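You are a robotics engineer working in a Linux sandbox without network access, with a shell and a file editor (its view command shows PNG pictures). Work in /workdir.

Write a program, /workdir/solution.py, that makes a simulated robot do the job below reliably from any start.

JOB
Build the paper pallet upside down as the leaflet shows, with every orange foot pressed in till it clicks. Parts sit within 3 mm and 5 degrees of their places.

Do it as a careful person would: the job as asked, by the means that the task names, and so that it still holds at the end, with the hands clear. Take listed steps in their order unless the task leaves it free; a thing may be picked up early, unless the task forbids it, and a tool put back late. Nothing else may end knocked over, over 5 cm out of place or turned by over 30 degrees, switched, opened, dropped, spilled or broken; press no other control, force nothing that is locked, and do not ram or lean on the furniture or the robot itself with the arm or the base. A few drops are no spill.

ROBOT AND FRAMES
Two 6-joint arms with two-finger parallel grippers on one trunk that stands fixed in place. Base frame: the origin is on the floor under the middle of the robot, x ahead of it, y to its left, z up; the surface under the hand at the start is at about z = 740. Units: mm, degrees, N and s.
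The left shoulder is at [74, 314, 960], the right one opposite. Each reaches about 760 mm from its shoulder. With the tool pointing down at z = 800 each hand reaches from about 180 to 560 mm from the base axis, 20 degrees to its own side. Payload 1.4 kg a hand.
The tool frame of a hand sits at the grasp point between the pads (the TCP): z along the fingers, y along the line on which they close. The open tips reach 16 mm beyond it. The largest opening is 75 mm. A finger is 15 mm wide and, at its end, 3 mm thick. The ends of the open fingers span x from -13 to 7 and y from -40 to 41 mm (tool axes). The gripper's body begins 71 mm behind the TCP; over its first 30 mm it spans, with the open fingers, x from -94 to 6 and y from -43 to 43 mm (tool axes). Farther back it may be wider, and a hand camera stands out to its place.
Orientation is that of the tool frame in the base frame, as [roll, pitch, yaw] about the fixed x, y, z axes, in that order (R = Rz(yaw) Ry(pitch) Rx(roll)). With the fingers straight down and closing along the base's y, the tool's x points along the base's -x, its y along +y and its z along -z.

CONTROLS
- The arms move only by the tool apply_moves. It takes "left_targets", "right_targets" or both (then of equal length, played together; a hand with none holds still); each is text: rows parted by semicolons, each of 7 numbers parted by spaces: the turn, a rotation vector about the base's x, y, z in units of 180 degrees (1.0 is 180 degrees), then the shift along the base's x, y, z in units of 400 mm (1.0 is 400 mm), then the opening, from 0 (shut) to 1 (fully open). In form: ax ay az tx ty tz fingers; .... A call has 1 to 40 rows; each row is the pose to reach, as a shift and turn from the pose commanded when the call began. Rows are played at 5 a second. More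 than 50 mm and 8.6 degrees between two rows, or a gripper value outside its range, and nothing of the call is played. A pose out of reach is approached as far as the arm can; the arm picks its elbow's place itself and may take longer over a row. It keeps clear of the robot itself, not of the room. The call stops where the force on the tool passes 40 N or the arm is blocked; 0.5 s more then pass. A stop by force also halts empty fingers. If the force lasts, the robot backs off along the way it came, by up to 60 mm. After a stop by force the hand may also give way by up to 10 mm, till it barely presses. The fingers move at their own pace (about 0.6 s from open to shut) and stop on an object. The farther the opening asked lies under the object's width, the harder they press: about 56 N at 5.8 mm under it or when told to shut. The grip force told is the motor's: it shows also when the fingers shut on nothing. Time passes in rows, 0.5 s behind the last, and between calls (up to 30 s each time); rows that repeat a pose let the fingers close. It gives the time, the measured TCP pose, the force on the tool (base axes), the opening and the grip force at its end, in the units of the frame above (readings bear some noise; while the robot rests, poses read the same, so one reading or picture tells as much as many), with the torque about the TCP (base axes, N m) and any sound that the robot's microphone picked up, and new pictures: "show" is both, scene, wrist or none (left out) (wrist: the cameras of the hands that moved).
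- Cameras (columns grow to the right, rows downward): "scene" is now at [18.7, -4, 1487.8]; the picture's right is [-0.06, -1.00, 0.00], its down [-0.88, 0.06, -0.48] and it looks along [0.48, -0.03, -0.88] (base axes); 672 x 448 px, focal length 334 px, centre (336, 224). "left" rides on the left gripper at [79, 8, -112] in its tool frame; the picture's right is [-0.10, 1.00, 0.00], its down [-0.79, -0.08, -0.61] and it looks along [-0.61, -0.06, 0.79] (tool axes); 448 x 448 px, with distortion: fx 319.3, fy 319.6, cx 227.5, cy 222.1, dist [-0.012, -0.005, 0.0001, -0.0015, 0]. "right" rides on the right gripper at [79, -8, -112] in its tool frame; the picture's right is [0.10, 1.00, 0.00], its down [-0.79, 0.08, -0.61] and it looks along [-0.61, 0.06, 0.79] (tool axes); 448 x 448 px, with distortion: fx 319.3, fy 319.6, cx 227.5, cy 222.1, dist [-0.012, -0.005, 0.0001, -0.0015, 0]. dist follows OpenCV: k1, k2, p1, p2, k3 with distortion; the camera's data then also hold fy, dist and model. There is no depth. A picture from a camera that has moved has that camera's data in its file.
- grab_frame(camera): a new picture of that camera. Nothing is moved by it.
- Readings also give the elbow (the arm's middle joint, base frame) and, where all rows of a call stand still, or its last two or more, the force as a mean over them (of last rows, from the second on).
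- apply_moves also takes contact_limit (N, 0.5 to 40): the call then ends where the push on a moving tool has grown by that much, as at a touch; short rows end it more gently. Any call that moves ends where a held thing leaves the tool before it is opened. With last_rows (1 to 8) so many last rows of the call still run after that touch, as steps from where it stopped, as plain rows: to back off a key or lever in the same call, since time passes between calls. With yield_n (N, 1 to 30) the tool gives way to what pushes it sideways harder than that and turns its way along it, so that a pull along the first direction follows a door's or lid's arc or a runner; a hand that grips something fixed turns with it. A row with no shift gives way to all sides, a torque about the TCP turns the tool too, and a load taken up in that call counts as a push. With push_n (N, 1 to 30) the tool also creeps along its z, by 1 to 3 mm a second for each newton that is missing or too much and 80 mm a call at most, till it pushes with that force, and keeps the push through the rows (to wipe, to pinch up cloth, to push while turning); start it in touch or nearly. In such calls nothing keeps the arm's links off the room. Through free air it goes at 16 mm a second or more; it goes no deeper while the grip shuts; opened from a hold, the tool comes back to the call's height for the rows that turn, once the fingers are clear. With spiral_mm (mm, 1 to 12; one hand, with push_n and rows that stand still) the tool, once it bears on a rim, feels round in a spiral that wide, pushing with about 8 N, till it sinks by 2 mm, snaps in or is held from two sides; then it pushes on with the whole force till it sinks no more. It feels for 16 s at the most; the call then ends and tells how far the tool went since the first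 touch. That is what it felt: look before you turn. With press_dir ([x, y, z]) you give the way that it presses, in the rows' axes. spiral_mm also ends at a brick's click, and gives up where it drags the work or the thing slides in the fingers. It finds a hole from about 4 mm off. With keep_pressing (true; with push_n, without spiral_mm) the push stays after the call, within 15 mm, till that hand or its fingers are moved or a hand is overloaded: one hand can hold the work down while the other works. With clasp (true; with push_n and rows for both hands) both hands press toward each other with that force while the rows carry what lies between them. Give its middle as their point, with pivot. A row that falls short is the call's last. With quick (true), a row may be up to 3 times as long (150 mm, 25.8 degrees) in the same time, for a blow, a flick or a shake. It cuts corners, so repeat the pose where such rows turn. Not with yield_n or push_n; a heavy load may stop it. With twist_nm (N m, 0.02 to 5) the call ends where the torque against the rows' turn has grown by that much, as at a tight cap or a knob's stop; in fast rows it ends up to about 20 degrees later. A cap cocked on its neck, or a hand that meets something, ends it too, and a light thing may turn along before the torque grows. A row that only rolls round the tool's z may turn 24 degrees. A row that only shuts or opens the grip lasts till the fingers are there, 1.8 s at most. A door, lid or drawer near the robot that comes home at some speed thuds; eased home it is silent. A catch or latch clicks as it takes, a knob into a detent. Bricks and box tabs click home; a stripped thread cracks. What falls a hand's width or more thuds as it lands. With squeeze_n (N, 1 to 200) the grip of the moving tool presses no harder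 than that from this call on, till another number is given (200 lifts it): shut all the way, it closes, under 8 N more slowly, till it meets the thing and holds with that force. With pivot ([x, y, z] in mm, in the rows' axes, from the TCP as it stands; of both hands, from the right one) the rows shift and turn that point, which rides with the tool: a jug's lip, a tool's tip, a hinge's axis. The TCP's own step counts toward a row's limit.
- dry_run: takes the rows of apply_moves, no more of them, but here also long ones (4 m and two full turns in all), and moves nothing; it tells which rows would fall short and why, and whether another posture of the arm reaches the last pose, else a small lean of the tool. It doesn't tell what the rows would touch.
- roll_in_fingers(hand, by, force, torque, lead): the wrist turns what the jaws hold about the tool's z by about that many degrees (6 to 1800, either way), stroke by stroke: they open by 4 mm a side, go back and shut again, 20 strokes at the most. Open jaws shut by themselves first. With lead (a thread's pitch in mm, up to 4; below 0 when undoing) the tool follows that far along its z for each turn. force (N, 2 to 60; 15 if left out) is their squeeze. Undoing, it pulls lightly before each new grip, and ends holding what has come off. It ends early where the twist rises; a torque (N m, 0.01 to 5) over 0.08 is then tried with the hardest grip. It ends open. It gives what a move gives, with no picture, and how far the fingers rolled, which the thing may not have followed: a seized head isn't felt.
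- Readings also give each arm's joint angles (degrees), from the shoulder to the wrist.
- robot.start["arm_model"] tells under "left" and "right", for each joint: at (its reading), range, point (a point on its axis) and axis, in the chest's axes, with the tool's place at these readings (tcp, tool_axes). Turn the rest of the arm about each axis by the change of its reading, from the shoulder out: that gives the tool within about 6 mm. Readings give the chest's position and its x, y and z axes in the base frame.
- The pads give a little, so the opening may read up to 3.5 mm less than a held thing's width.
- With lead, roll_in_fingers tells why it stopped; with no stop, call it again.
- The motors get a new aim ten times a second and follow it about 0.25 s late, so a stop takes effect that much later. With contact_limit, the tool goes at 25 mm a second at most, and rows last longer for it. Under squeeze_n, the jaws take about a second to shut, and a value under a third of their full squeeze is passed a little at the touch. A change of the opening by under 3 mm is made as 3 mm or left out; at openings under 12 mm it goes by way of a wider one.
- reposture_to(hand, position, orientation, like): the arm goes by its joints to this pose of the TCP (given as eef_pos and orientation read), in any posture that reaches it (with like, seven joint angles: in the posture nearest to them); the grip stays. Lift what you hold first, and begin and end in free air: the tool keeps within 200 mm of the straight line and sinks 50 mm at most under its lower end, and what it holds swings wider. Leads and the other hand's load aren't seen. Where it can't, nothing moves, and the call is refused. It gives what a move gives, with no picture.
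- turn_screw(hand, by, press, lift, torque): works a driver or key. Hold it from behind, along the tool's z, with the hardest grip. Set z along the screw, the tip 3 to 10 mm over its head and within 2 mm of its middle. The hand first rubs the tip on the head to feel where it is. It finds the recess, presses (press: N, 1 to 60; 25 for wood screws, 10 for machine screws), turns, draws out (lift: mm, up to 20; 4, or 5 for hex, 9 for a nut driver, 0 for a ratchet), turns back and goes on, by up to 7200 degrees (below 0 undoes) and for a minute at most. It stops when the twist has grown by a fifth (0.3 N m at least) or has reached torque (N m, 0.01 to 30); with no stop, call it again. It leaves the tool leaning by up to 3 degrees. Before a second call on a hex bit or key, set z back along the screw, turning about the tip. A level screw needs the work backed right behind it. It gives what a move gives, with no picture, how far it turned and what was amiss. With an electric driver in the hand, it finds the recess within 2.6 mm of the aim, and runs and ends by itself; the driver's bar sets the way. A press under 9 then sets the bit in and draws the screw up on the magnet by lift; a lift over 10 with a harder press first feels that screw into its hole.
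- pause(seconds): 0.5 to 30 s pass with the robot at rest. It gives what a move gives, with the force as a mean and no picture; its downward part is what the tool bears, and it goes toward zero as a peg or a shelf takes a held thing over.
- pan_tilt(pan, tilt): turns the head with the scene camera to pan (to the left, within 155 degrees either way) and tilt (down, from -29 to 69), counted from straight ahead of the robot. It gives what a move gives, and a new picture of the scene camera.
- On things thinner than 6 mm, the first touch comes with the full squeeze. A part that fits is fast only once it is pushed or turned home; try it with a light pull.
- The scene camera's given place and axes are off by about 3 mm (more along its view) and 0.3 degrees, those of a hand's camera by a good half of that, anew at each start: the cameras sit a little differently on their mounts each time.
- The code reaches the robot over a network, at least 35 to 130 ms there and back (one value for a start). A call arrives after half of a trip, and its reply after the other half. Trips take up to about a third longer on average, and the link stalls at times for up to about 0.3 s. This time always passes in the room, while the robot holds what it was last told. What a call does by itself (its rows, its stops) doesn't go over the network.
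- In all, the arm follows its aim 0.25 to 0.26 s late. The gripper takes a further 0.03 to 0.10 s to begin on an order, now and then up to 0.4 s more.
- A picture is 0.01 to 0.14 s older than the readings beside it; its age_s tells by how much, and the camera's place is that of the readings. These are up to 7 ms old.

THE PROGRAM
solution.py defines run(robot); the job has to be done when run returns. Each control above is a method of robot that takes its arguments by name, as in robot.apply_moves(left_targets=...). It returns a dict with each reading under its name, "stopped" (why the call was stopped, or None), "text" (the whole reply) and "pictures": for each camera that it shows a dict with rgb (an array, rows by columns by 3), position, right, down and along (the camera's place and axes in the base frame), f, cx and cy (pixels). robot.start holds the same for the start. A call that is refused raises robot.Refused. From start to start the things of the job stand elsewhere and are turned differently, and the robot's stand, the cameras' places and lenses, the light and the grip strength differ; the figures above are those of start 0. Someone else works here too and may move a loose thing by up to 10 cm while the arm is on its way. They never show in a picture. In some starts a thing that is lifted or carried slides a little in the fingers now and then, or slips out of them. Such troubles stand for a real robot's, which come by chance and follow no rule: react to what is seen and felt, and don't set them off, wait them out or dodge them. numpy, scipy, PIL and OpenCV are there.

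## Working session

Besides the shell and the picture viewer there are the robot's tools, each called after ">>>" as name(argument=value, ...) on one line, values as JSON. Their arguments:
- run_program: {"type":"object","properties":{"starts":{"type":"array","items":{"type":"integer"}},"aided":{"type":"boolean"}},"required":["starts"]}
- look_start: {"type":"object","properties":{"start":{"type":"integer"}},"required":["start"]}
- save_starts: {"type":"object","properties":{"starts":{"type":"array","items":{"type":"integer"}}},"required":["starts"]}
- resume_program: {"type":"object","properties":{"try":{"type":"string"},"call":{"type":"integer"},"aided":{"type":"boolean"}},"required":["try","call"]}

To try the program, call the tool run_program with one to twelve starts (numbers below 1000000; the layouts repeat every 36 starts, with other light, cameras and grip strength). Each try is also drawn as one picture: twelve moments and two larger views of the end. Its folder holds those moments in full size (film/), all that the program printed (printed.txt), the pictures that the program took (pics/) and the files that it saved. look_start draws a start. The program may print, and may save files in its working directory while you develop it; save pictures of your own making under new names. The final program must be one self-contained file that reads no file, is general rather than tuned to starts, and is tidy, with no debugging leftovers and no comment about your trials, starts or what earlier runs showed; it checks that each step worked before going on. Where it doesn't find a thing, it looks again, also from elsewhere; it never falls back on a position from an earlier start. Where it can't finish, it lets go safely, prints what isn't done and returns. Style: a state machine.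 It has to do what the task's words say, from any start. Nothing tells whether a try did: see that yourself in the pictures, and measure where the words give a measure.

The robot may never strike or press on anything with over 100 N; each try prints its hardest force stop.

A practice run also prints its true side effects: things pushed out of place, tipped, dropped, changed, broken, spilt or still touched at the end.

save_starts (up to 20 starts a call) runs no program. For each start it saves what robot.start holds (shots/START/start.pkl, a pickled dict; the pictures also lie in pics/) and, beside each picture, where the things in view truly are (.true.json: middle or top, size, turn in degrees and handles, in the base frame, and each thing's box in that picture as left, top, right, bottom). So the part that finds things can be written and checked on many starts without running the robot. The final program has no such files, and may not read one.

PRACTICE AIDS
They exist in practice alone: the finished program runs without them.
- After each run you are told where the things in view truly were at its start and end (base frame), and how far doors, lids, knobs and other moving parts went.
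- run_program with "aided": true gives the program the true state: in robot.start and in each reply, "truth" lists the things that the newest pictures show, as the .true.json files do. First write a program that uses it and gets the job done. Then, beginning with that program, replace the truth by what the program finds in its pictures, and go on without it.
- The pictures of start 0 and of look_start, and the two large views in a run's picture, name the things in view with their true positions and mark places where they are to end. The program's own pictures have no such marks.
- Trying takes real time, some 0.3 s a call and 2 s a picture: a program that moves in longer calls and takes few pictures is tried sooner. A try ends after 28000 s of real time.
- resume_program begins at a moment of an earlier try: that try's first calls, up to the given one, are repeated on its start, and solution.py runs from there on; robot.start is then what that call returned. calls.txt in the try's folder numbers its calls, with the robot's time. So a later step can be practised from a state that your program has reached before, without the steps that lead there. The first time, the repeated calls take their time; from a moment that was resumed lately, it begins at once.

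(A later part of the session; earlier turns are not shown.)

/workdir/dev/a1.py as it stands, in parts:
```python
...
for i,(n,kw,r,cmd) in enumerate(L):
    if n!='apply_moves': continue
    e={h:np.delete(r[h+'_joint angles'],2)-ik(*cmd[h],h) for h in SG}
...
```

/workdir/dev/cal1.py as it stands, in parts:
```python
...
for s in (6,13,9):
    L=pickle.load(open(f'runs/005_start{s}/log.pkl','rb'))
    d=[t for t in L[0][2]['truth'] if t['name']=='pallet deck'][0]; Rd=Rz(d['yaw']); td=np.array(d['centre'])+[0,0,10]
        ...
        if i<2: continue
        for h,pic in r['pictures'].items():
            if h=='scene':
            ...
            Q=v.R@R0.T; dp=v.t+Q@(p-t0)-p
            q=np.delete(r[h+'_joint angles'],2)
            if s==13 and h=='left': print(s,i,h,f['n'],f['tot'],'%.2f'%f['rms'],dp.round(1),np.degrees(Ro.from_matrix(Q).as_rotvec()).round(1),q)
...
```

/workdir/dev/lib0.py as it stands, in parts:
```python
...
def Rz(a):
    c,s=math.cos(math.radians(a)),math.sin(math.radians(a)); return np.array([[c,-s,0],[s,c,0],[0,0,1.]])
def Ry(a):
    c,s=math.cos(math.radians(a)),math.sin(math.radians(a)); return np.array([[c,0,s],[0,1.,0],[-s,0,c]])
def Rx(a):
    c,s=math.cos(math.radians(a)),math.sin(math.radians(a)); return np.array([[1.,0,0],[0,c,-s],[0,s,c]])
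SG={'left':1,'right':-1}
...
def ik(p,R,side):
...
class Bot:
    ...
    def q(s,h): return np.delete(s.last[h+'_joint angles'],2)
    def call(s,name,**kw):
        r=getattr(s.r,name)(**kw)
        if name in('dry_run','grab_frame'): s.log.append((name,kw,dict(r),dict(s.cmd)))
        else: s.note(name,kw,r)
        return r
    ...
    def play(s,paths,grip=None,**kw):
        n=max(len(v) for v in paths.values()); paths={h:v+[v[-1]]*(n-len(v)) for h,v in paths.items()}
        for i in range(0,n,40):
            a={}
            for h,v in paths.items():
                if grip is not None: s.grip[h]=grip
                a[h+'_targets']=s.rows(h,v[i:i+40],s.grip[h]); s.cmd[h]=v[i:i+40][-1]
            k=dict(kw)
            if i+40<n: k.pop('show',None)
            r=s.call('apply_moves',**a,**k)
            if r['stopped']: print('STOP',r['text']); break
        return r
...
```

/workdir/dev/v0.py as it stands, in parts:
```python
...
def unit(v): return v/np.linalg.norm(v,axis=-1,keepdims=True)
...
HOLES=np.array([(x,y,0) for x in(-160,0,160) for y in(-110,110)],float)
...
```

```bash
cd /workdir; cat > dev/cal2.py <<'E'
exec(open('dev/v0.py').read())
D=pickle.load(open('dev/cal1.pkl','rb'))
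# geometry of the discs
K=np.array([[319.3,0,227.5],[0,319.6,222.1],[0,0,1]]);dist=np.array([-0.012,-0.005,0.0001,-0.0015,0])
A=np.zeros((6,6));bb=np.zeros(6)
for d in D:
    if d['n']<100: continue
    x=cv2.undistortPoints(d['m'].reshape(-1,1,2),K,dist)[:,0]; ray=unit(np.c_[x,np.ones(len(x))])@d['R'].T@d['Rd']; eye=(d['t']-d['td'])@d['Rd']
    P=d['Pl']; n=unit(np.cross(P-eye,d['T'])); n*=np.sign((n*d['O']).sum(1))[:,None]; k=319/np.linalg.norm(P-eye,axis=1)
    res=319*(ray*n).sum(1); I=d['ID']>=0; H=HOLES[d['ID']]
    J=np.c_[np.cross(P,n),n]*k[:,None]
    G=np.c_[(n*unit(d['O'])).sum(1)*I*k,-n[:,2]*I*k,n[:,0]*np.sign(H[:,0])*I*k,n[:,1]*np.sign(H[:,1])*I*k,~I*1.,(n*unit(d['O'])).sum(1)*~I*k]
    Pm=np.eye(len(P))-J@np.linalg.pinv(J); A+=G.T@Pm@G; bb+=G.T@Pm@res
print('disc r,depth,hx,hy,edge px,edge mm',np.linalg.solve(A[:5,:5],bb[:5]))
def frames(q,side):
    s=SG[side]; o=[]
    R=Rz(-s*q[0]); p=np.array([60,300*s,960.]); o.append((p,np.array([0,0,-s*1.]))); p=p+R@[20,0,0]
    o.append((p,R[:,1])); R=R@Ry(q[1]); p=p+R@[0,0,264]
    o.append((p,R[:,1])); R=R@Ry(q[2]); p=p+R@[-60,0,245]
    o.append((p,R[:,1])); R=R@Ry(q[3]); p=p+R@[0,0,73.75]
    o.append((p,-s*R[:,0])); R=R@Rx(-s*(q[4]-90)); 
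    o.append((p,-s*R[:,2])); p=p+R@[0,0,166.57]; R=R@Rz(-s*q[5]); p=p+R@[44,0,0]
    return o,p,R
def tau(q,side):
    o,p,R=frames(q,side); M=[(1,1.4,(o[1][0]+o[2][0])/2),(2,1.0,(o[2][0]+o[3][0])/2),(3,.45,(o[3][0]+o[4][0])/2),(4,.4,o[4][0]+R[:,2]*25),(5,.7,o[4][0]+R[:,2]*80)]
    return np.array([sum(np.cross(c-o[j][0],[0,0,-9.81e-3*m])@o[j][1] for k,m,c in M if k>=j) for j in range(6)])
for s in (6,13,9):
  for h in SG:
    S=[d for d in D if d['s']==s and d['h']==h and d['n']>70 and d['n']>.7*d['tot'] and d['sd'][3:].max()<1.5]
    Y=[];Js={k:[] for k in['off','grav','lash','mount','base','sign']}
    for d in S:
        o,p,R=frames(d['q'],h); p=d['p']; Q=d['R']@d['R0'].T
        Y.append(np.r_[d['t']+Q@(p-d['t0'])-p,np.degrees(Ro.from_matrix(Q).as_rotvec())*3])
        J=np.array([np.r_[np.cross(a,p-c)*np.pi/180,a*3] for c,a in o]).T; t=tau(d['q'],h)
        Js['off'].append(J); Js['grav'].append((J*t)[:,1:5]); Js['lash'].append(J*np.clip(-d['dq']/.3,-1,1)); Js['sign'].append((J*np.tanh(t/.1))[:,3:5])
        Js['mount'].append(np.block([[R,np.zeros((3,3))],[np.zeros((3,3)),R*3]]))
        Js['base'].append(np.array([np.r_[e,0,0,0] for e in np.eye(3)]+[np.r_[np.cross(e,p-d['td'])*np.pi/180,e*3] for e in np.eye(3)]).T)
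    Y=np.concatenate(Y); print('==',s,h,len(S))
    sig={'off':2,'grav':1,'lash':.5,'mount':np.r_[2,2,2,.3,.3,.3],'base':np.r_[.5,.5,.1,.01,.01,.4],'sign':.5}
    for use in (['off','mount','base'],['off','mount','base','grav'],['off','mount','base','grav','lash'],['off','mount','base','grav','lash','sign']):
        J=np.hstack([np.vstack(Js[k]) for k in use]); sg=np.concatenate([np.ones(Js[k][0].shape[1])*sig[k] for k in use])
        x=np.linalg.solve(J.T@J/.25+np.diag(1/sg**2),J.T@Y/.25); e=(Y-J@x).reshape(-1,6)
        print(use[-1],e.std(0)/[1,1,1,3,3,3])
    i=0
    for k in use: n=Js[k][0].shape[1]; print('    ',k,x[i:i+n]); i+=n
E
python3 dev/cal2.py
```

```text
disc r,depth,hx,hy,edge px,edge mm [-0.29  1.28 -0.78 -0.65 -0.77]
== 6 left 22
base [0.87 0.93 1.1  0.31 0.32 0.14]
grav [0.89 0.95 1.09 0.28 0.24 0.15]
lash [0.8  0.88 1.02 0.29 0.23 0.12]
sign [0.8  0.91 1.03 0.28 0.22 0.12]
     off [ 1.05 -0.81  0.08 -1.21  1.6   1.09]
     mount [-1.57  0.54 -0.85 -0.06 -0.03 -0.03]
     base [-0.59  0.52  0.02  0.01 -0.01  0.24]
     grav [0.04 0.07 0.23 0.43]
     lash [-0.13  0.01  0.07 -0.   -0.02 -0.06]
     sign [0.07 0.11]
== 6 right 21
base [0.83 1.29 1.79 0.33 0.35 0.29]
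grav [0.83 1.15 1.53 0.3  0.35 0.29]
lash [0.85 0.98 1.42 0.3  0.31 0.22]
sign [0.85 0.98 1.42 0.29 0.29 0.22]
     off [ 0.63 -1.43  1.62 -0.8   0.49  0.28]
     mount [-0.73 -0.06  1.61  0.   -0.07  0.  ]
     base [-1.21 -0.66  0.05 -0.01 -0.01 -1.  ]
     grav [ 0.13 -0.26  0.81 -1.1 ]
     lash [-0.16 -0.07 -0.06 -0.07 -0.16 -0.09]
     sign [-0.01  0.33]
== 13 left 23
base [1.16 1.22 1.75 0.34 0.32 0.21]
grav [1.13 1.23 1.62 0.32 0.32 0.2 ]
lash [1.06 1.15 1.44 0.32 0.33 0.13]
sign [1.06 1.11 1.44 0.32 0.33 0.13]
     off [ 0.58 -0.38 -2.3  -0.17  1.21  2.85]
     mount [ 1.8  -0.12 -3.79  0.25 -0.17 -0.06]
     base [-1.01  0.73  0.05  0.01 -0.01  0.31]
     grav [ 0.05  0.37 -0.09 -0.6 ]
     lash [-0.15 -0.11 -0.17 -0.13 -0.09 -0.12]
     sign [0.15 0.23]
== 13 right 24
base [1.18 1.22 1.46 0.36 0.32 0.2 ]
grav [1.13 1.11 1.43 0.33 0.32 0.2 ]
lash [1.05 0.84 1.36 0.3  0.31 0.14]
sign [1.04 0.85 1.33 0.29 0.3  0.14]
     off [-0.53  0.08 -2.29  1.43  0.31  2.09]
     mount [ 0.17 -2.26  1.04  0.19 -0.02  0.11]
     base [ 2.97  1.85  0.04 -0.02 -0.01  0.34]
     grav [ 0.    0.42 -0.21  0.5 ]
     lash [-0.21 -0.02 -0.08 -0.1  -0.19 -0.07]
     sign [ 0.23 -0.12]
== 9 left 23
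base [3.11 1.64 3.7  0.41 1.22 0.28]
grav [2.97 1.51 3.75 0.38 1.21 0.28]
lash [2.67 1.4  3.47 0.46 1.24 0.22]
sign [2.62 1.45 3.45 0.46 1.22 0.22]
     off [ 0.28 -0.24 -1.63 -1.24  0.67 -1.98]
     mount [-2.25  1.25 -1.49 -0.14 -0.05  0.04]
     base [ 0.71 -0.92 -0.09  0.   -0.01  0.63]
     grav [ 0.03  0.55 -1.23 -0.99]
     lash [-0.25 -0.19  0.03  0.09 -0.09  0.06]
     sign [0.43 0.17]
== 9 right 22
base [1.67 1.45 1.8  0.4  0.37 0.23]
grav [1.4  1.25 1.68 0.34 0.42 0.21]
lash [1.18 1.15 1.65 0.32 0.41 0.19]
sign [1.14 1.08 1.71 0.3  0.38 0.2 ]
     off [-0.64  1.28  1.72  2.34  0.47 -0.15]
     mount [-1.94 -0.27 -1.62  0.08 -0.1   0.01]
     base [ 3.18  2.42  0.03 -0.02 -0.01  1.05]
     grav [-0.02 -0.52  0.18 -2.91]
     lash [-0.29 -0.04  0.08 -0.06 -0.09  0.  ]
     sign [0.35 0.39]
```

```bash
cd /workdir; cat > dev/cal3.py <<'E'
src=open('dev/cal2.py').read()
exec(open('dev/v0.py').read())
exec(src[src.index('def frames'):src.index('for s in (6,13,9)')])
D=pickle.load(open('dev/cal1.pkl','rb'))
K=np.array([[319.3,0,227.5],[0,319.6,222.1],[0,0,1]]);dist=np.array([-0.012,-0.005,0.0001,-0.0015,0])
# all in one linear system per start/hand, pixel domain
for s in (6,13,9):
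  for h in SG:
    S=[d for d in D if d['s']==s and d['h']==h and d['n']>70 and d['n']>.7*d['tot'] and d['sd'][3:].max()<1.5]
    rows=[]
    for d in S:
        x=cv2.undistortPoints(d['m'].reshape(-1,1,2),K,dist)[:,0]; ray=unit(np.c_[x,np.ones(len(x))])@d['R'].T
        P=d['Pl']@d['Rd'].T+d['td']; T=d['T']@d['Rd'].T; O=unit(d['O'])@d['Rd'].T
        n=unit(np.cross(P-d['t'],T)); n*=np.sign((n*O).sum(1))[:,None]; k=319/np.linalg.norm(P-d['t'],axis=1)
        res=319*(ray*n).sum(1); I=d['ID']>=0; H=HOLES[d['ID']]; nl=n@d['Rd']
        o,p,R=frames(d['q'],h); p=d['p']; Q=d['R']@d['R0'].T
        y=np.r_[d['t']+Q@(p-d['t0'])-p,np.degrees(Ro.from_matrix(Q).as_rotvec())]
        Jc=-np.c_[n,np.cross(P-p-y[:3],n)*np.pi/180]*k[:,None]
        G=np.c_[(n*O).sum(1)*I*k,-n[:,2]*I*k,nl[:,0]*np.sign(H[:,0])*I*k,nl[:,1]*np.sign(H[:,1])*I*k,~I*1.,(n*O).sum(1)*~I*k,-n[:,2]*~I*k,n@d['R'][:,0],n@d['R'][:,1]]
        J=np.array([np.r_[np.cross(a,p+y[:3]/2-c)*np.pi/180,a] for c,a in o]).T; t=tau(d['q'],h)
        Js={'off':J,'grav':(J*t)[:,1:5],'lash':J*np.clip(-d['dq']/.3,-1,1),'sign':(J*np.tanh(t/.1))[:,3:5],'mount':np.block([[R,np.zeros((3,3))],[np.zeros((3,3)),R]]),
          'base':np.array([np.r_[e,0,0,0] for e in np.eye(3)]+[np.r_[np.cross(e,p-d['td'])*np.pi/180,e] for e in np.eye(3)]).T}
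        rows.append((res+Jc@y,Jc,G,Js,J))
    sig={'off':2,'grav':1,'lash':.5,'mount':np.r_[1.5,1.5,1.5,.2,.2,.2],'base':np.r_[1,1,.1,.01,.01,.4],'sign':.5}
    print('==',s,h,len(S))
    for use,js in ((['off','mount','base'],0.15),(['off','mount','base','grav','lash','sign'],0.15)):
        sg=np.concatenate([[2,2,.01,.01,1,1,1,.01,.01]]+[np.ones(rows[0][3][k].shape[1])*sig[k] for k in use]); A=np.diag(1/sg**2); b=np.zeros(len(sg)); st=[]
        for y,Jc,G,Js,J in rows:
            M=np.c_[G,Jc@np.hstack([Js[k] for k in use])]; U=Jc@J
            W=np.linalg.inv(np.eye(len(y))*.25+U@U.T*js**2); A+=M.T@W@M; b+=M.T@W@y; st.append((y,M,U,W))
        x=np.linalg.solve(A,b)
        e=np.array([js**2*U.T@W@(y-M@x) for y,M,U,W in st])
        print(use[-1],'px rms %.2f'%np.sqrt(np.mean([((y-M@x)**2).mean() for y,M,U,W in st])),'joint noise',e.std(0),'geom',x[:9])
    i=9
    for k in use: n=Js[k].shape[1]; print('    ',k,x[i:i+n],end=''); i+=n
    print()
E
python3 dev/cal3.py
```

```text
== 6 left 22
base px rms 1.45 joint noise [0.11 0.11 0.1  0.15 0.2  0.1 ] geom [-0.18  2.51 -0.01  0.   -1.19  1.27  0.71 -0.   -0.  ]
sign px rms 1.05 joint noise [0.09 0.09 0.11 0.09 0.09 0.1 ] geom [-0.18  2.29 -0.01  0.   -1.35  1.43  0.37 -0.   -0.  ]
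     off [ 1.13 -0.54  1.45 -1.63  1.78  1.27]     mount [-2.21  0.23  0.14  0.02  0.07 -0.02]     base [-1.67  1.46  0.01  0.   -0.    0.19]     grav [ 0.02 -0.17  0.22  0.22]     lash [-0.15 -0.09 -0.06 -0.08 -0.07 -0.08]     sign [0.19 0.15]
== 6 right 21
base px rms 1.77 joint noise [0.17 0.19 0.11 0.16 0.22 0.17] geom [-0.24  3.23 -0.    0.   -0.97  1.05  1.37 -0.   -0.  ]
sign px rms 1.46 joint noise [0.11 0.16 0.11 0.11 0.18 0.16] geom [-0.24  2.2  -0.    0.   -0.97  1.05  0.36 -0.   -0.  ]
     off [ 0.6  -0.91  2.29 -1.53  0.69  0.32]     mount [-0.58  0.2   0.53 -0.17  0.02  0.01]     base [-2.41 -0.83  0.01 -0.   -0.01 -0.97]     grav [ 0.08 -0.31  0.53 -1.03]     lash [-0.16 -0.1  -0.09 -0.1  -0.1  -0.1 ]     sign [0.08 0.3 ]
== 13 left 23
base px rms 1.36 joint noise [0.14 0.12 0.1  0.12 0.2  0.13] geom [-0.38  1.81 -0.    0.   -0.48  0.68  0.19 -0.   -0.  ]
sign px rms 0.97 joint noise [0.11 0.11 0.08 0.09 0.17 0.1 ] geom [-0.38  1.74 -0.    0.   -0.52  0.73  0.09 -0.   -0.  ]
     off [ 0.65 -0.2  -1.23 -0.44  1.31  2.92]     mount [ 1.36 -0.09 -1.91  0.27 -0.14 -0.03]     base [-3.15  2.2   0.01  0.   -0.    0.33]     grav [ 0.03  0.16  0.22 -0.03]     lash [-0.17 -0.05 -0.1  -0.08 -0.07 -0.11]     sign [0.1 0.1]
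== 13 right 24
base px rms 1.48 joint noise [0.15 0.14 0.11 0.13 0.15 0.13] geom [-0.22  1.44 -0.    0.   -0.72  0.82 -0.27 -0.   -0.  ]
sign px rms 1.17 joint noise [0.07 0.12 0.09 0.1  0.1  0.08] geom [-0.22  1.42 -0.    0.   -0.75  0.85 -0.3  -0.   -0.  ]
     off [-0.43 -0.12 -1.91  1.2   0.47  2.25]     mount [-0.15 -2.37  1.44  0.09 -0.    0.06]     base [ 3.14  1.72  0.   -0.   -0.    0.32]     grav [ 0.01  0.42 -0.44  0.33]     lash [-0.17 -0.04 -0.1  -0.14 -0.16 -0.13]     sign [ 0.19 -0.08]
== 9 left 23
base px rms 1.81 joint noise [0.19 0.21 0.17 0.19 0.18 0.19] geom [ 0.12  0.02 -0.    0.   -0.71  1.   -0.71 -0.   -0.  ]
sign px rms 1.37 joint noise [0.17 0.2  0.13 0.14 0.18 0.19] geom [ 0.12  0.22 -0.    0.   -0.69  0.99 -0.5  -0.   -0.  ]
     off [ 0.45 -0.47 -0.9  -0.63  0.83 -1.34]     mount [-3.72  1.24  0.75 -0.16  0.25 -0.01]     base [ 0.39 -0.59 -0.    0.   -0.    0.22]     grav [ 0.04  0.29 -0.09 -0.23]     lash [-0.12 -0.08  0.04  0.07 -0.02 -0.04]     sign [0.21 0.05]
== 9 right 22
base px rms 1.98 joint noise [0.19 0.19 0.18 0.21 0.27 0.14] geom [-0.18  3.3   0.01 -0.01 -0.98  1.08  2.39 -0.   -0.  ]
sign px rms 1.58 joint noise [0.12 0.19 0.15 0.13 0.22 0.12] geom [-0.18  1.61  0.01 -0.01 -0.94  1.06  0.76 -0.   -0.  ]
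     off [-0.42  0.59  0.95  2.3   0.68  0.01]     mount [-1.83 -0.2  -0.19  0.    0.02  0.  ]     base [ 4.5   2.69  0.01 -0.   -0.    0.97]     grav [ 0.03 -0.29  0.6  -2.1 ]     lash [-0.23 -0.08  0.01 -0.14 -0.09 -0.08]     sign [0.05 0.28]
```

```bash
cd /workdir; cat > dev/cal4.py <<'E'
src=open('dev/cal2.py').read()
exec(open('dev/v0.py').read())
exec(src[src.index('def frames'):src.index('for s in (6,13,9)')])
for s in (6,13):
  L=pickle.load(open(f'runs/005_start{s}/log.pkl','rb'))
  for h in SG:
    T=[];Q=[];G=[]
    for n,kw,r,cmd in L[3:]:
        if n=='apply_moves' and h+'_targets' in kw and kw[h+'_targets'].count(';')>3 and r['pictures'] or n=='pause':
            q=np.delete(r[h+'_joint angles'],2); o,p,R=frames(q,h)
            F=np.array(r[h+'_force']);M=np.array(r[h+'_wrist_torque'])
            T.append([a@(np.cross(p-c,F)/1000+M) for c,a in o]); Q.append(np.radians(q-ik(*cmd[h],h))); G.append(tau(q,h))
    T=np.array(T);Q=np.array(Q);G=np.array(G)
    for j in range(6):
        A=np.c_[Q[:,j],np.ones(len(Q)),G[:,j]]; x=np.linalg.lstsq(A,T[:,j],rcond=None)[0]
        print(s,h,j,x,'res deg %.2f'%np.degrees((T[:,j]-A@x).std()/x[0]),end=' | ' if j%2==0 else '\n')
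E
python3 dev/cal4.py; python3 -c "
import cv2
a=cv2.imread('/workdir/runs/004_start6/film.png');print(a.shape)"
```

```text
6 left 0 [25.89  0.02  0.  ] res deg 0.64 | 6 left 1 [-19.24   0.15  -0.  ] res deg -0.79
6 left 2 [73.56  3.89 -0.84] res deg 0.44 | 6 left 3 [-50.91   0.17  -0.61] res deg -0.82
6 left 4 [-5.56  0.02  0.23] res deg -0.82 | 6 left 5 [ 2.51 -0.02  0.  ] res deg 2.17
6 right 0 [15.48 -0.05  0.  ] res deg 0.87 | 6 right 1 [-15.35  -0.07   0.03] res deg -1.32
6 right 2 [74.3   0.34 -0.06] res deg 0.52 | 6 right 3 [-27.98   0.23  -0.25] res deg -1.73
6 right 4 [-1.03  0.03  0.05] res deg -6.13 | 6 right 5 [ 5.42 -0.01 -0.  ] res deg 0.87
13 left 0 [23.15  0.01  0.  ] res deg 1.01 | 13 left 1 [-19.99  -0.5    0.07] res deg -1.03
13 left 2 [68.58  0.48 -0.1 ] res deg 0.67 | 13 left 3 [-37.47   0.25  -0.53] res deg -1.38
13 left 4 [0.5  0.04 0.53] res deg 10.63 | 13 left 5 [ 4.95 -0.02 -0.  ] res deg 1.40
13 right 0 [25.17 -0.02  0.  ] res deg 0.56 | 13 right 1 [-17.55  -0.14   0.04] res deg -1.21
13 right 2 [88.9   1.61 -0.23] res deg 0.36 | 13 right 3 [-42.41   0.43  -0.53] res deg -1.17
13 right 4 [-3.24 -0.01  0.16] res deg -2.13 | 13 right 5 [ 3.75 -0.01  0.  ] res deg 1.38
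(1000, 1280, 3)
```

View /workdir/runs/004_start6/film.png

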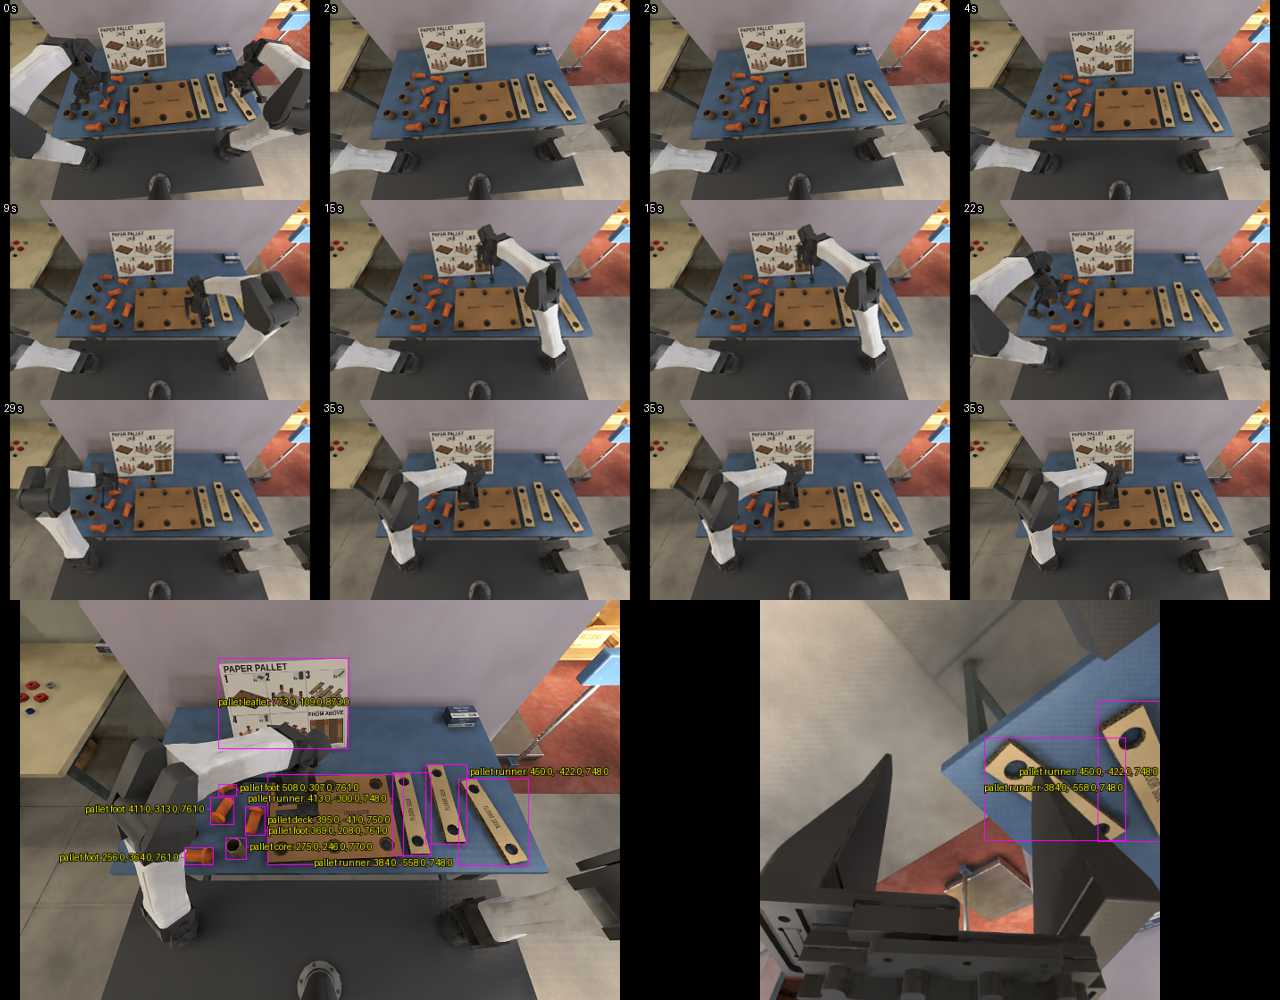

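```bash
mkdir -p /workdir/src; cd /workdir; cat > src/a_geom.py <<'E'
import math

import cv2
import numpy as np
from scipy.spatial.transform import Rotation

UP = np.array([0.0, 0.0, 1.0])


# ---------------------------------------------------------------- geometry
# Poses are 4 x 4 matrices; lengths are in mm and angles in degrees.

def unit(v):
    v = np.asarray(v, float)
    return v / np.maximum(np.linalg.norm(v, axis=-1, keepdims=True), 1e-9)


def rot_x(a):
    c, s = math.cos(math.radians(a)), math.sin(math.radians(a))
    return np.array([[1.0, 0, 0], [0, c, -s], [0, s, c]])


def rot_y(a):
    c, s = math.cos(math.radians(a)), math.sin(math.radians(a))
    return np.array([[c, 0, s], [0, 1.0, 0], [-s, 0, c]])


def rot_z(a):
    c, s = math.cos(math.radians(a)), math.sin(math.radians(a))
    return np.array([[c, -s, 0], [s, c, 0], [0, 0, 1.0]])


def rot(vector):
    return cv2.Rodrigues(np.radians(np.asarray(vector, float)))[0]


def turn_of(matrix):
    return Rotation.from_matrix(matrix[:3, :3]).as_rotvec(degrees=True)


def pose(place=(0, 0, 0), turn=None):
    out = np.eye(4)
    out[:3, 3] = place
    if turn is not None:
        out[:3, :3] = turn
    return out


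def inverse(T):
    return pose(-T[:3, :3].T @ T[:3, 3], T[:3, :3].T)


def carry(T, points):
    return np.asarray(points, float) @ T[:3, :3].T + T[:3, 3]


def shifted(T, by):
    return pose(T[:3, 3] + by, T[:3, :3])


def nudged(T, twist):
    """T shifted and turned about its origin, both in the outer frame's axes."""
    return pose(T[:3, 3] + twist[:3], rot(twist[3:]) @ T[:3, :3])


def twist_between(start, end):
    return np.r_[end[:3, 3] - start[:3, 3], turn_of(end[:3, :3] @ start[:3, :3].T)]


def angle_between(a, b):
    return math.degrees(math.acos(min(1.0, max(-1.0, float(unit(a) @ unit(b))))))


def heading(v):
    return math.degrees(math.atan2(v[1], v[0]))


def swing(a, b):
    """The least turn that takes direction a to direction b."""
    return rot(unit(np.cross(a, b)) * angle_between(a, b))


# -------------------------------------------------------------- kinematics

SIDES = {"left": 1, "right": -1}
JOINT_LOW = np.array([-148.0, -88, 2, -88, 2, -118])
JOINT_HIGH = np.array([173.0, 118, 175, 88, 178, 118])
SHOULDER_OUT, UPPER_ARM, FOREARM, WRIST = 20.0, 264.0, np.array([-60.0, 0, 245]), 73.75
TCP_FROM_WRIST = np.array([44.0, 0, 166.57])
FOREARM_LENGTH = float(np.linalg.norm(FOREARM))
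FOREARM_BEND = math.degrees(math.atan2(-FOREARM[0], FOREARM[2]))


def arm_base(side):
    return np.array([60.0, 300.0 * SIDES[side], 960.0])


def arm_chain(side, q):
    """The tool's pose and the places of shoulder, elbow and both wrist joints."""
    sign = SIDES[side]
    plane = rot_z(-sign * q[0])
    shoulder = arm_base(side) + plane[:, 0] * SHOULDER_OUT
    elbow = shoulder + plane @ rot_y(q[1])[:, 2] * UPPER_ARM
    pitch = elbow + plane @ rot_y(q[1] + q[2]) @ FOREARM
    turn = plane @ rot_y(q[1] + q[2] + q[3])
    wrist = pitch + turn[:, 2] * WRIST
    turn = turn @ rot_x(-sign * (q[4] - 90)) @ rot_z(-sign * q[5])
    return pose(wrist + turn @ TCP_FROM_WRIST, turn), np.array([shoulder, elbow, pitch, wrist])


def forward(side, q):
    return arm_chain(side, q)[0]


def backward(side, T):
    """Joint angles, elbow up, for a tool pose or a stack of them; NaN beyond reach."""
    sign = SIDES[side]
    R = T[..., :3, :3]
    wrist = T[..., :3, 3] - R @ TCP_FROM_WRIST - arm_base(side)
    azimuth = np.arctan2(wrist[..., 1], wrist[..., 0])
    c, s = np.cos(azimuth), np.sin(azimuth)
    across = R[..., 1, :] * c[..., None] - R[..., 0, :] * s[..., None]
    pitch = np.arctan2(R[..., 0, 2] * c + R[..., 1, 2] * s, R[..., 2, 2]) % (2 * np.pi)
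    out = np.hypot(wrist[..., 0], wrist[..., 1]) - SHOULDER_OUT - WRIST * np.sin(pitch)
    up = wrist[..., 2] - WRIST * np.cos(pitch)
    k = (out ** 2 + up ** 2 - UPPER_ARM ** 2 - FOREARM_LENGTH ** 2) / (2 * UPPER_ARM * FOREARM_LENGTH)
    elbow = np.arccos(np.where(np.abs(k) <= 1, k, np.nan))
    shoulder = np.arctan2(out, up) - np.arctan2(FOREARM_LENGTH * np.sin(elbow), UPPER_ARM + FOREARM_LENGTH * k)
    elbow = elbow + math.radians(FOREARM_BEND)
    return np.degrees(np.stack([-sign * azimuth, shoulder, elbow, pitch - shoulder - elbow,
                                np.pi / 2 + sign * np.arcsin(np.clip(across[..., 2], -1, 1)),
                                -sign * np.arctan2(across[..., 0], across[..., 1])], axis=-1))


def joint_room(q):
    """Degrees left to the nearest joint stop or to a stretched elbow."""
    room = np.minimum(q - JOINT_LOW, JOINT_HIGH - q).min(axis=-1)
    return np.nan_to_num(np.minimum(room, q[..., 2] - FOREARM_BEND - 8), nan=-99.0)
E
cat > src/b_arm.py <<'E'


# --------------------------------------------------------------------- arm

class Calibration:
    """Kalman filter on how the true tool pose differs from the one that is read.

    State: joint offsets (6), passing joint errors (6), base shift and tilt (6),
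    tool shift and turn (6) and sag of shoulder, elbow and wrist (3).
    """

    PASSING = slice(6, 12)
    SPREAD = np.r_[1, 1.5, 2, 2, 2, 3, [0.18] * 6, 6, 6, 3, 0.3, 0.3, 0.01, 2, 2, 2, 0.3, 0.3, 0.01, 1, 1, 0.7]
    BACKLASH = np.array([0.17, 0.07, 0.07, 0.09, 0.09, 0.09])

    def __init__(self, side):
        self.side = side
        self.x = np.zeros(len(self.SPREAD))
        self.P = np.diag(self.SPREAD ** 2)

    def _joint_errors(self, q, way, x):
        sag = np.sin(np.radians(np.cumsum(q[1:4]) - [0, FOREARM_BEND, 0]))
        return x[:6] + x[self.PASSING] - self.BACKLASH * way + np.r_[0, x[24:27] * sag, 0, 0]

    def _frames(self, x):
        base = pose(arm_base(self.side))
        return nudged(base, x[12:18]) @ inverse(base), nudged(np.eye(4), x[18:24])

    def tool(self, q, way=0, x=None):
        """True tool pose at the readings q, reached with the joints moving that way."""
        x = self.x if x is None else x
        base, tool = self._frames(x)
        return base @ forward(self.side, q + self._joint_errors(q, way, x)) @ tool

    def joints(self, T):
        """The readings at which the tool truly has the pose T (or a stack of poses)."""
        base, tool = self._frames(self.x)
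        true = backward(self.side, inverse(base) @ T @ inverse(tool))
        sag = np.sin(np.radians(np.cumsum(true[..., 1:4], axis=-1) - [0, FOREARM_BEND, 0]))
        q = true - self.x[:6] - self.x[self.PASSING]
        q[..., 1:4] -= self.x[24:27] * sag
        return q

    def travelled(self, by):
        keep = np.ones(len(self.x))
        keep[self.PASSING] = np.exp(-np.abs(by).max() / 40 - np.minimum(np.abs(by), 1) * 0.1)
        self.x *= keep
        self.P = self.P * np.outer(keep, keep) + np.diag((1 - keep ** 2) * self.SPREAD ** 2)

    def _slope(self, q, way):
        here = self.tool(q, way)
        steps = np.eye(len(self.x)) * 0.01
        return np.array([twist_between(here, self.tool(q, way, self.x + s)) for s in steps]).T / 0.01

    def doubt(self, q, way):
        slope = self._slope(q, way)
        return slope @ self.P @ slope.T

    def learn(self, q, way, seen, doubt_after):
        """Takes in a tool pose and its covariance that were fitted from the present doubt."""
        slope = self._slope(q, way)
        before = slope @ self.P @ slope.T
        gain = self.P @ slope.T @ np.linalg.inv(before)
        for _ in range(3):
            self.x = self.x + gain @ twist_between(self.tool(q, way), seen)
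        self.P = self.P - gain @ (before - doubt_after) @ gain.T


class Arm:
    """Moves one arm by true tool poses, leading each joint by what its friction holds back."""

    def __init__(self, link, side):
        self.link, self.side = link, side
        self.calibration = Calibration(side)
        self.q = self._read_joints()
        self.aim = self.q.copy()
        self.aim_known = False
        self.way = np.zeros(6)
        self.bias = np.array([0, -0.2, -0.1, -0.1, 0, 0])
        self.drag = np.array([0.4, 1.2, 1.0, 0.8, 0.7, 0.65])
        self.opening = 1.0
        self.held = None

    def _read_joints(self):
        return np.delete(np.array(self.link.reply[self.side + "_joint angles"], float), 2)

    def refresh(self):
        """Takes the joints from the pose reading, which is finer than the joint readings."""
        read = self._read_joints()
        fine = backward(self.side, self.read_pose())
        q = np.clip(fine, read - 0.06, read + 0.06) if np.all(np.abs(fine - read) < 1) else read
        self.calibration.travelled(np.where(np.abs(q - self.q) > 0.1, q - self.q, 0))
        self.way = np.clip(self.way + (q - self.q) / 0.2, -1, 1)
        self.q = q

    def read_pose(self):
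        reply = self.link.reply
        turn = Rotation.from_euler("xyz", reply[self.side + "_orientation"], degrees=True)
        return pose(reply[self.side + "_eef_pos"], turn.as_matrix())

    @property
    def tool(self):
        return self.calibration.tool(self.q, self.way)

    @property
    def width(self):
        return self.link.reply[self.side + "_width"]

    @property
    def force(self):
        return np.array(self.link.reply[self.side + "_force"])

    def play(self, aims, **options):
        """Plays joint aims as rows; tells whether they all were played."""
        rows, last = [], self.aim
        for aim in aims:
            step = twist_between(forward(self.side, last), forward(self.side, aim))
            count = int(max(np.linalg.norm(step[:3]) / 44, np.linalg.norm(step[3:]) / 7.8)) + 1
            rows += [last + (aim - last) * k / count for k in range(1, count + 1)]
            last = aim
        for first in range(0, len(rows), 40):
            batch, origin = rows[first:first + 40], forward(self.side, self.aim)
            steps = [twist_between(origin, forward(self.side, aim)) for aim in batch]
            text = "; ".join(" ".join("%.5f" % v for v in (*s[3:] / 180, *s[:3] / 400, self.opening)) for s in steps)
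            reply = self.link.call("apply_moves", **{self.side + "_targets": text}, **options)
            self.aim = batch[-1]
            cut = reply["stopped"] or any("out of reach" in key for key in reply)
            if cut or "push_n" in options:
                self.aim, self.aim_known = self.q + self.bias, False
            if cut:
                return False
        return True

    def follow(self, path, rest=0, **options):
        """Leads the joints through these readings and learns from where they end."""
        aims, way, last, start = [], self.way.round(), self.q, self.q
        for q in path:
            moving = np.abs(q - last) > 0.12
            way = np.where(moving, np.sign(q - last), way)
            last = np.where(moving, q, last)
            lead = self.bias + way * (self.drag + self.calibration.BACKLASH)
            aims.append(np.clip(q + lead, JOINT_LOW + 0.3, JOINT_HIGH - 0.3))
        if not self.play(aims + aims[-1:] * rest, **options):
            return False
        return True

    def learn_lag(self):
        miss = self.aim - self.q - self.bias - self.way * self.drag
        self.bias += np.where(np.abs(self.way) > 0.9, np.clip(miss, -0.6, 0.6), 0) * 0.4
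E
echo ok
```

```text
ok
```

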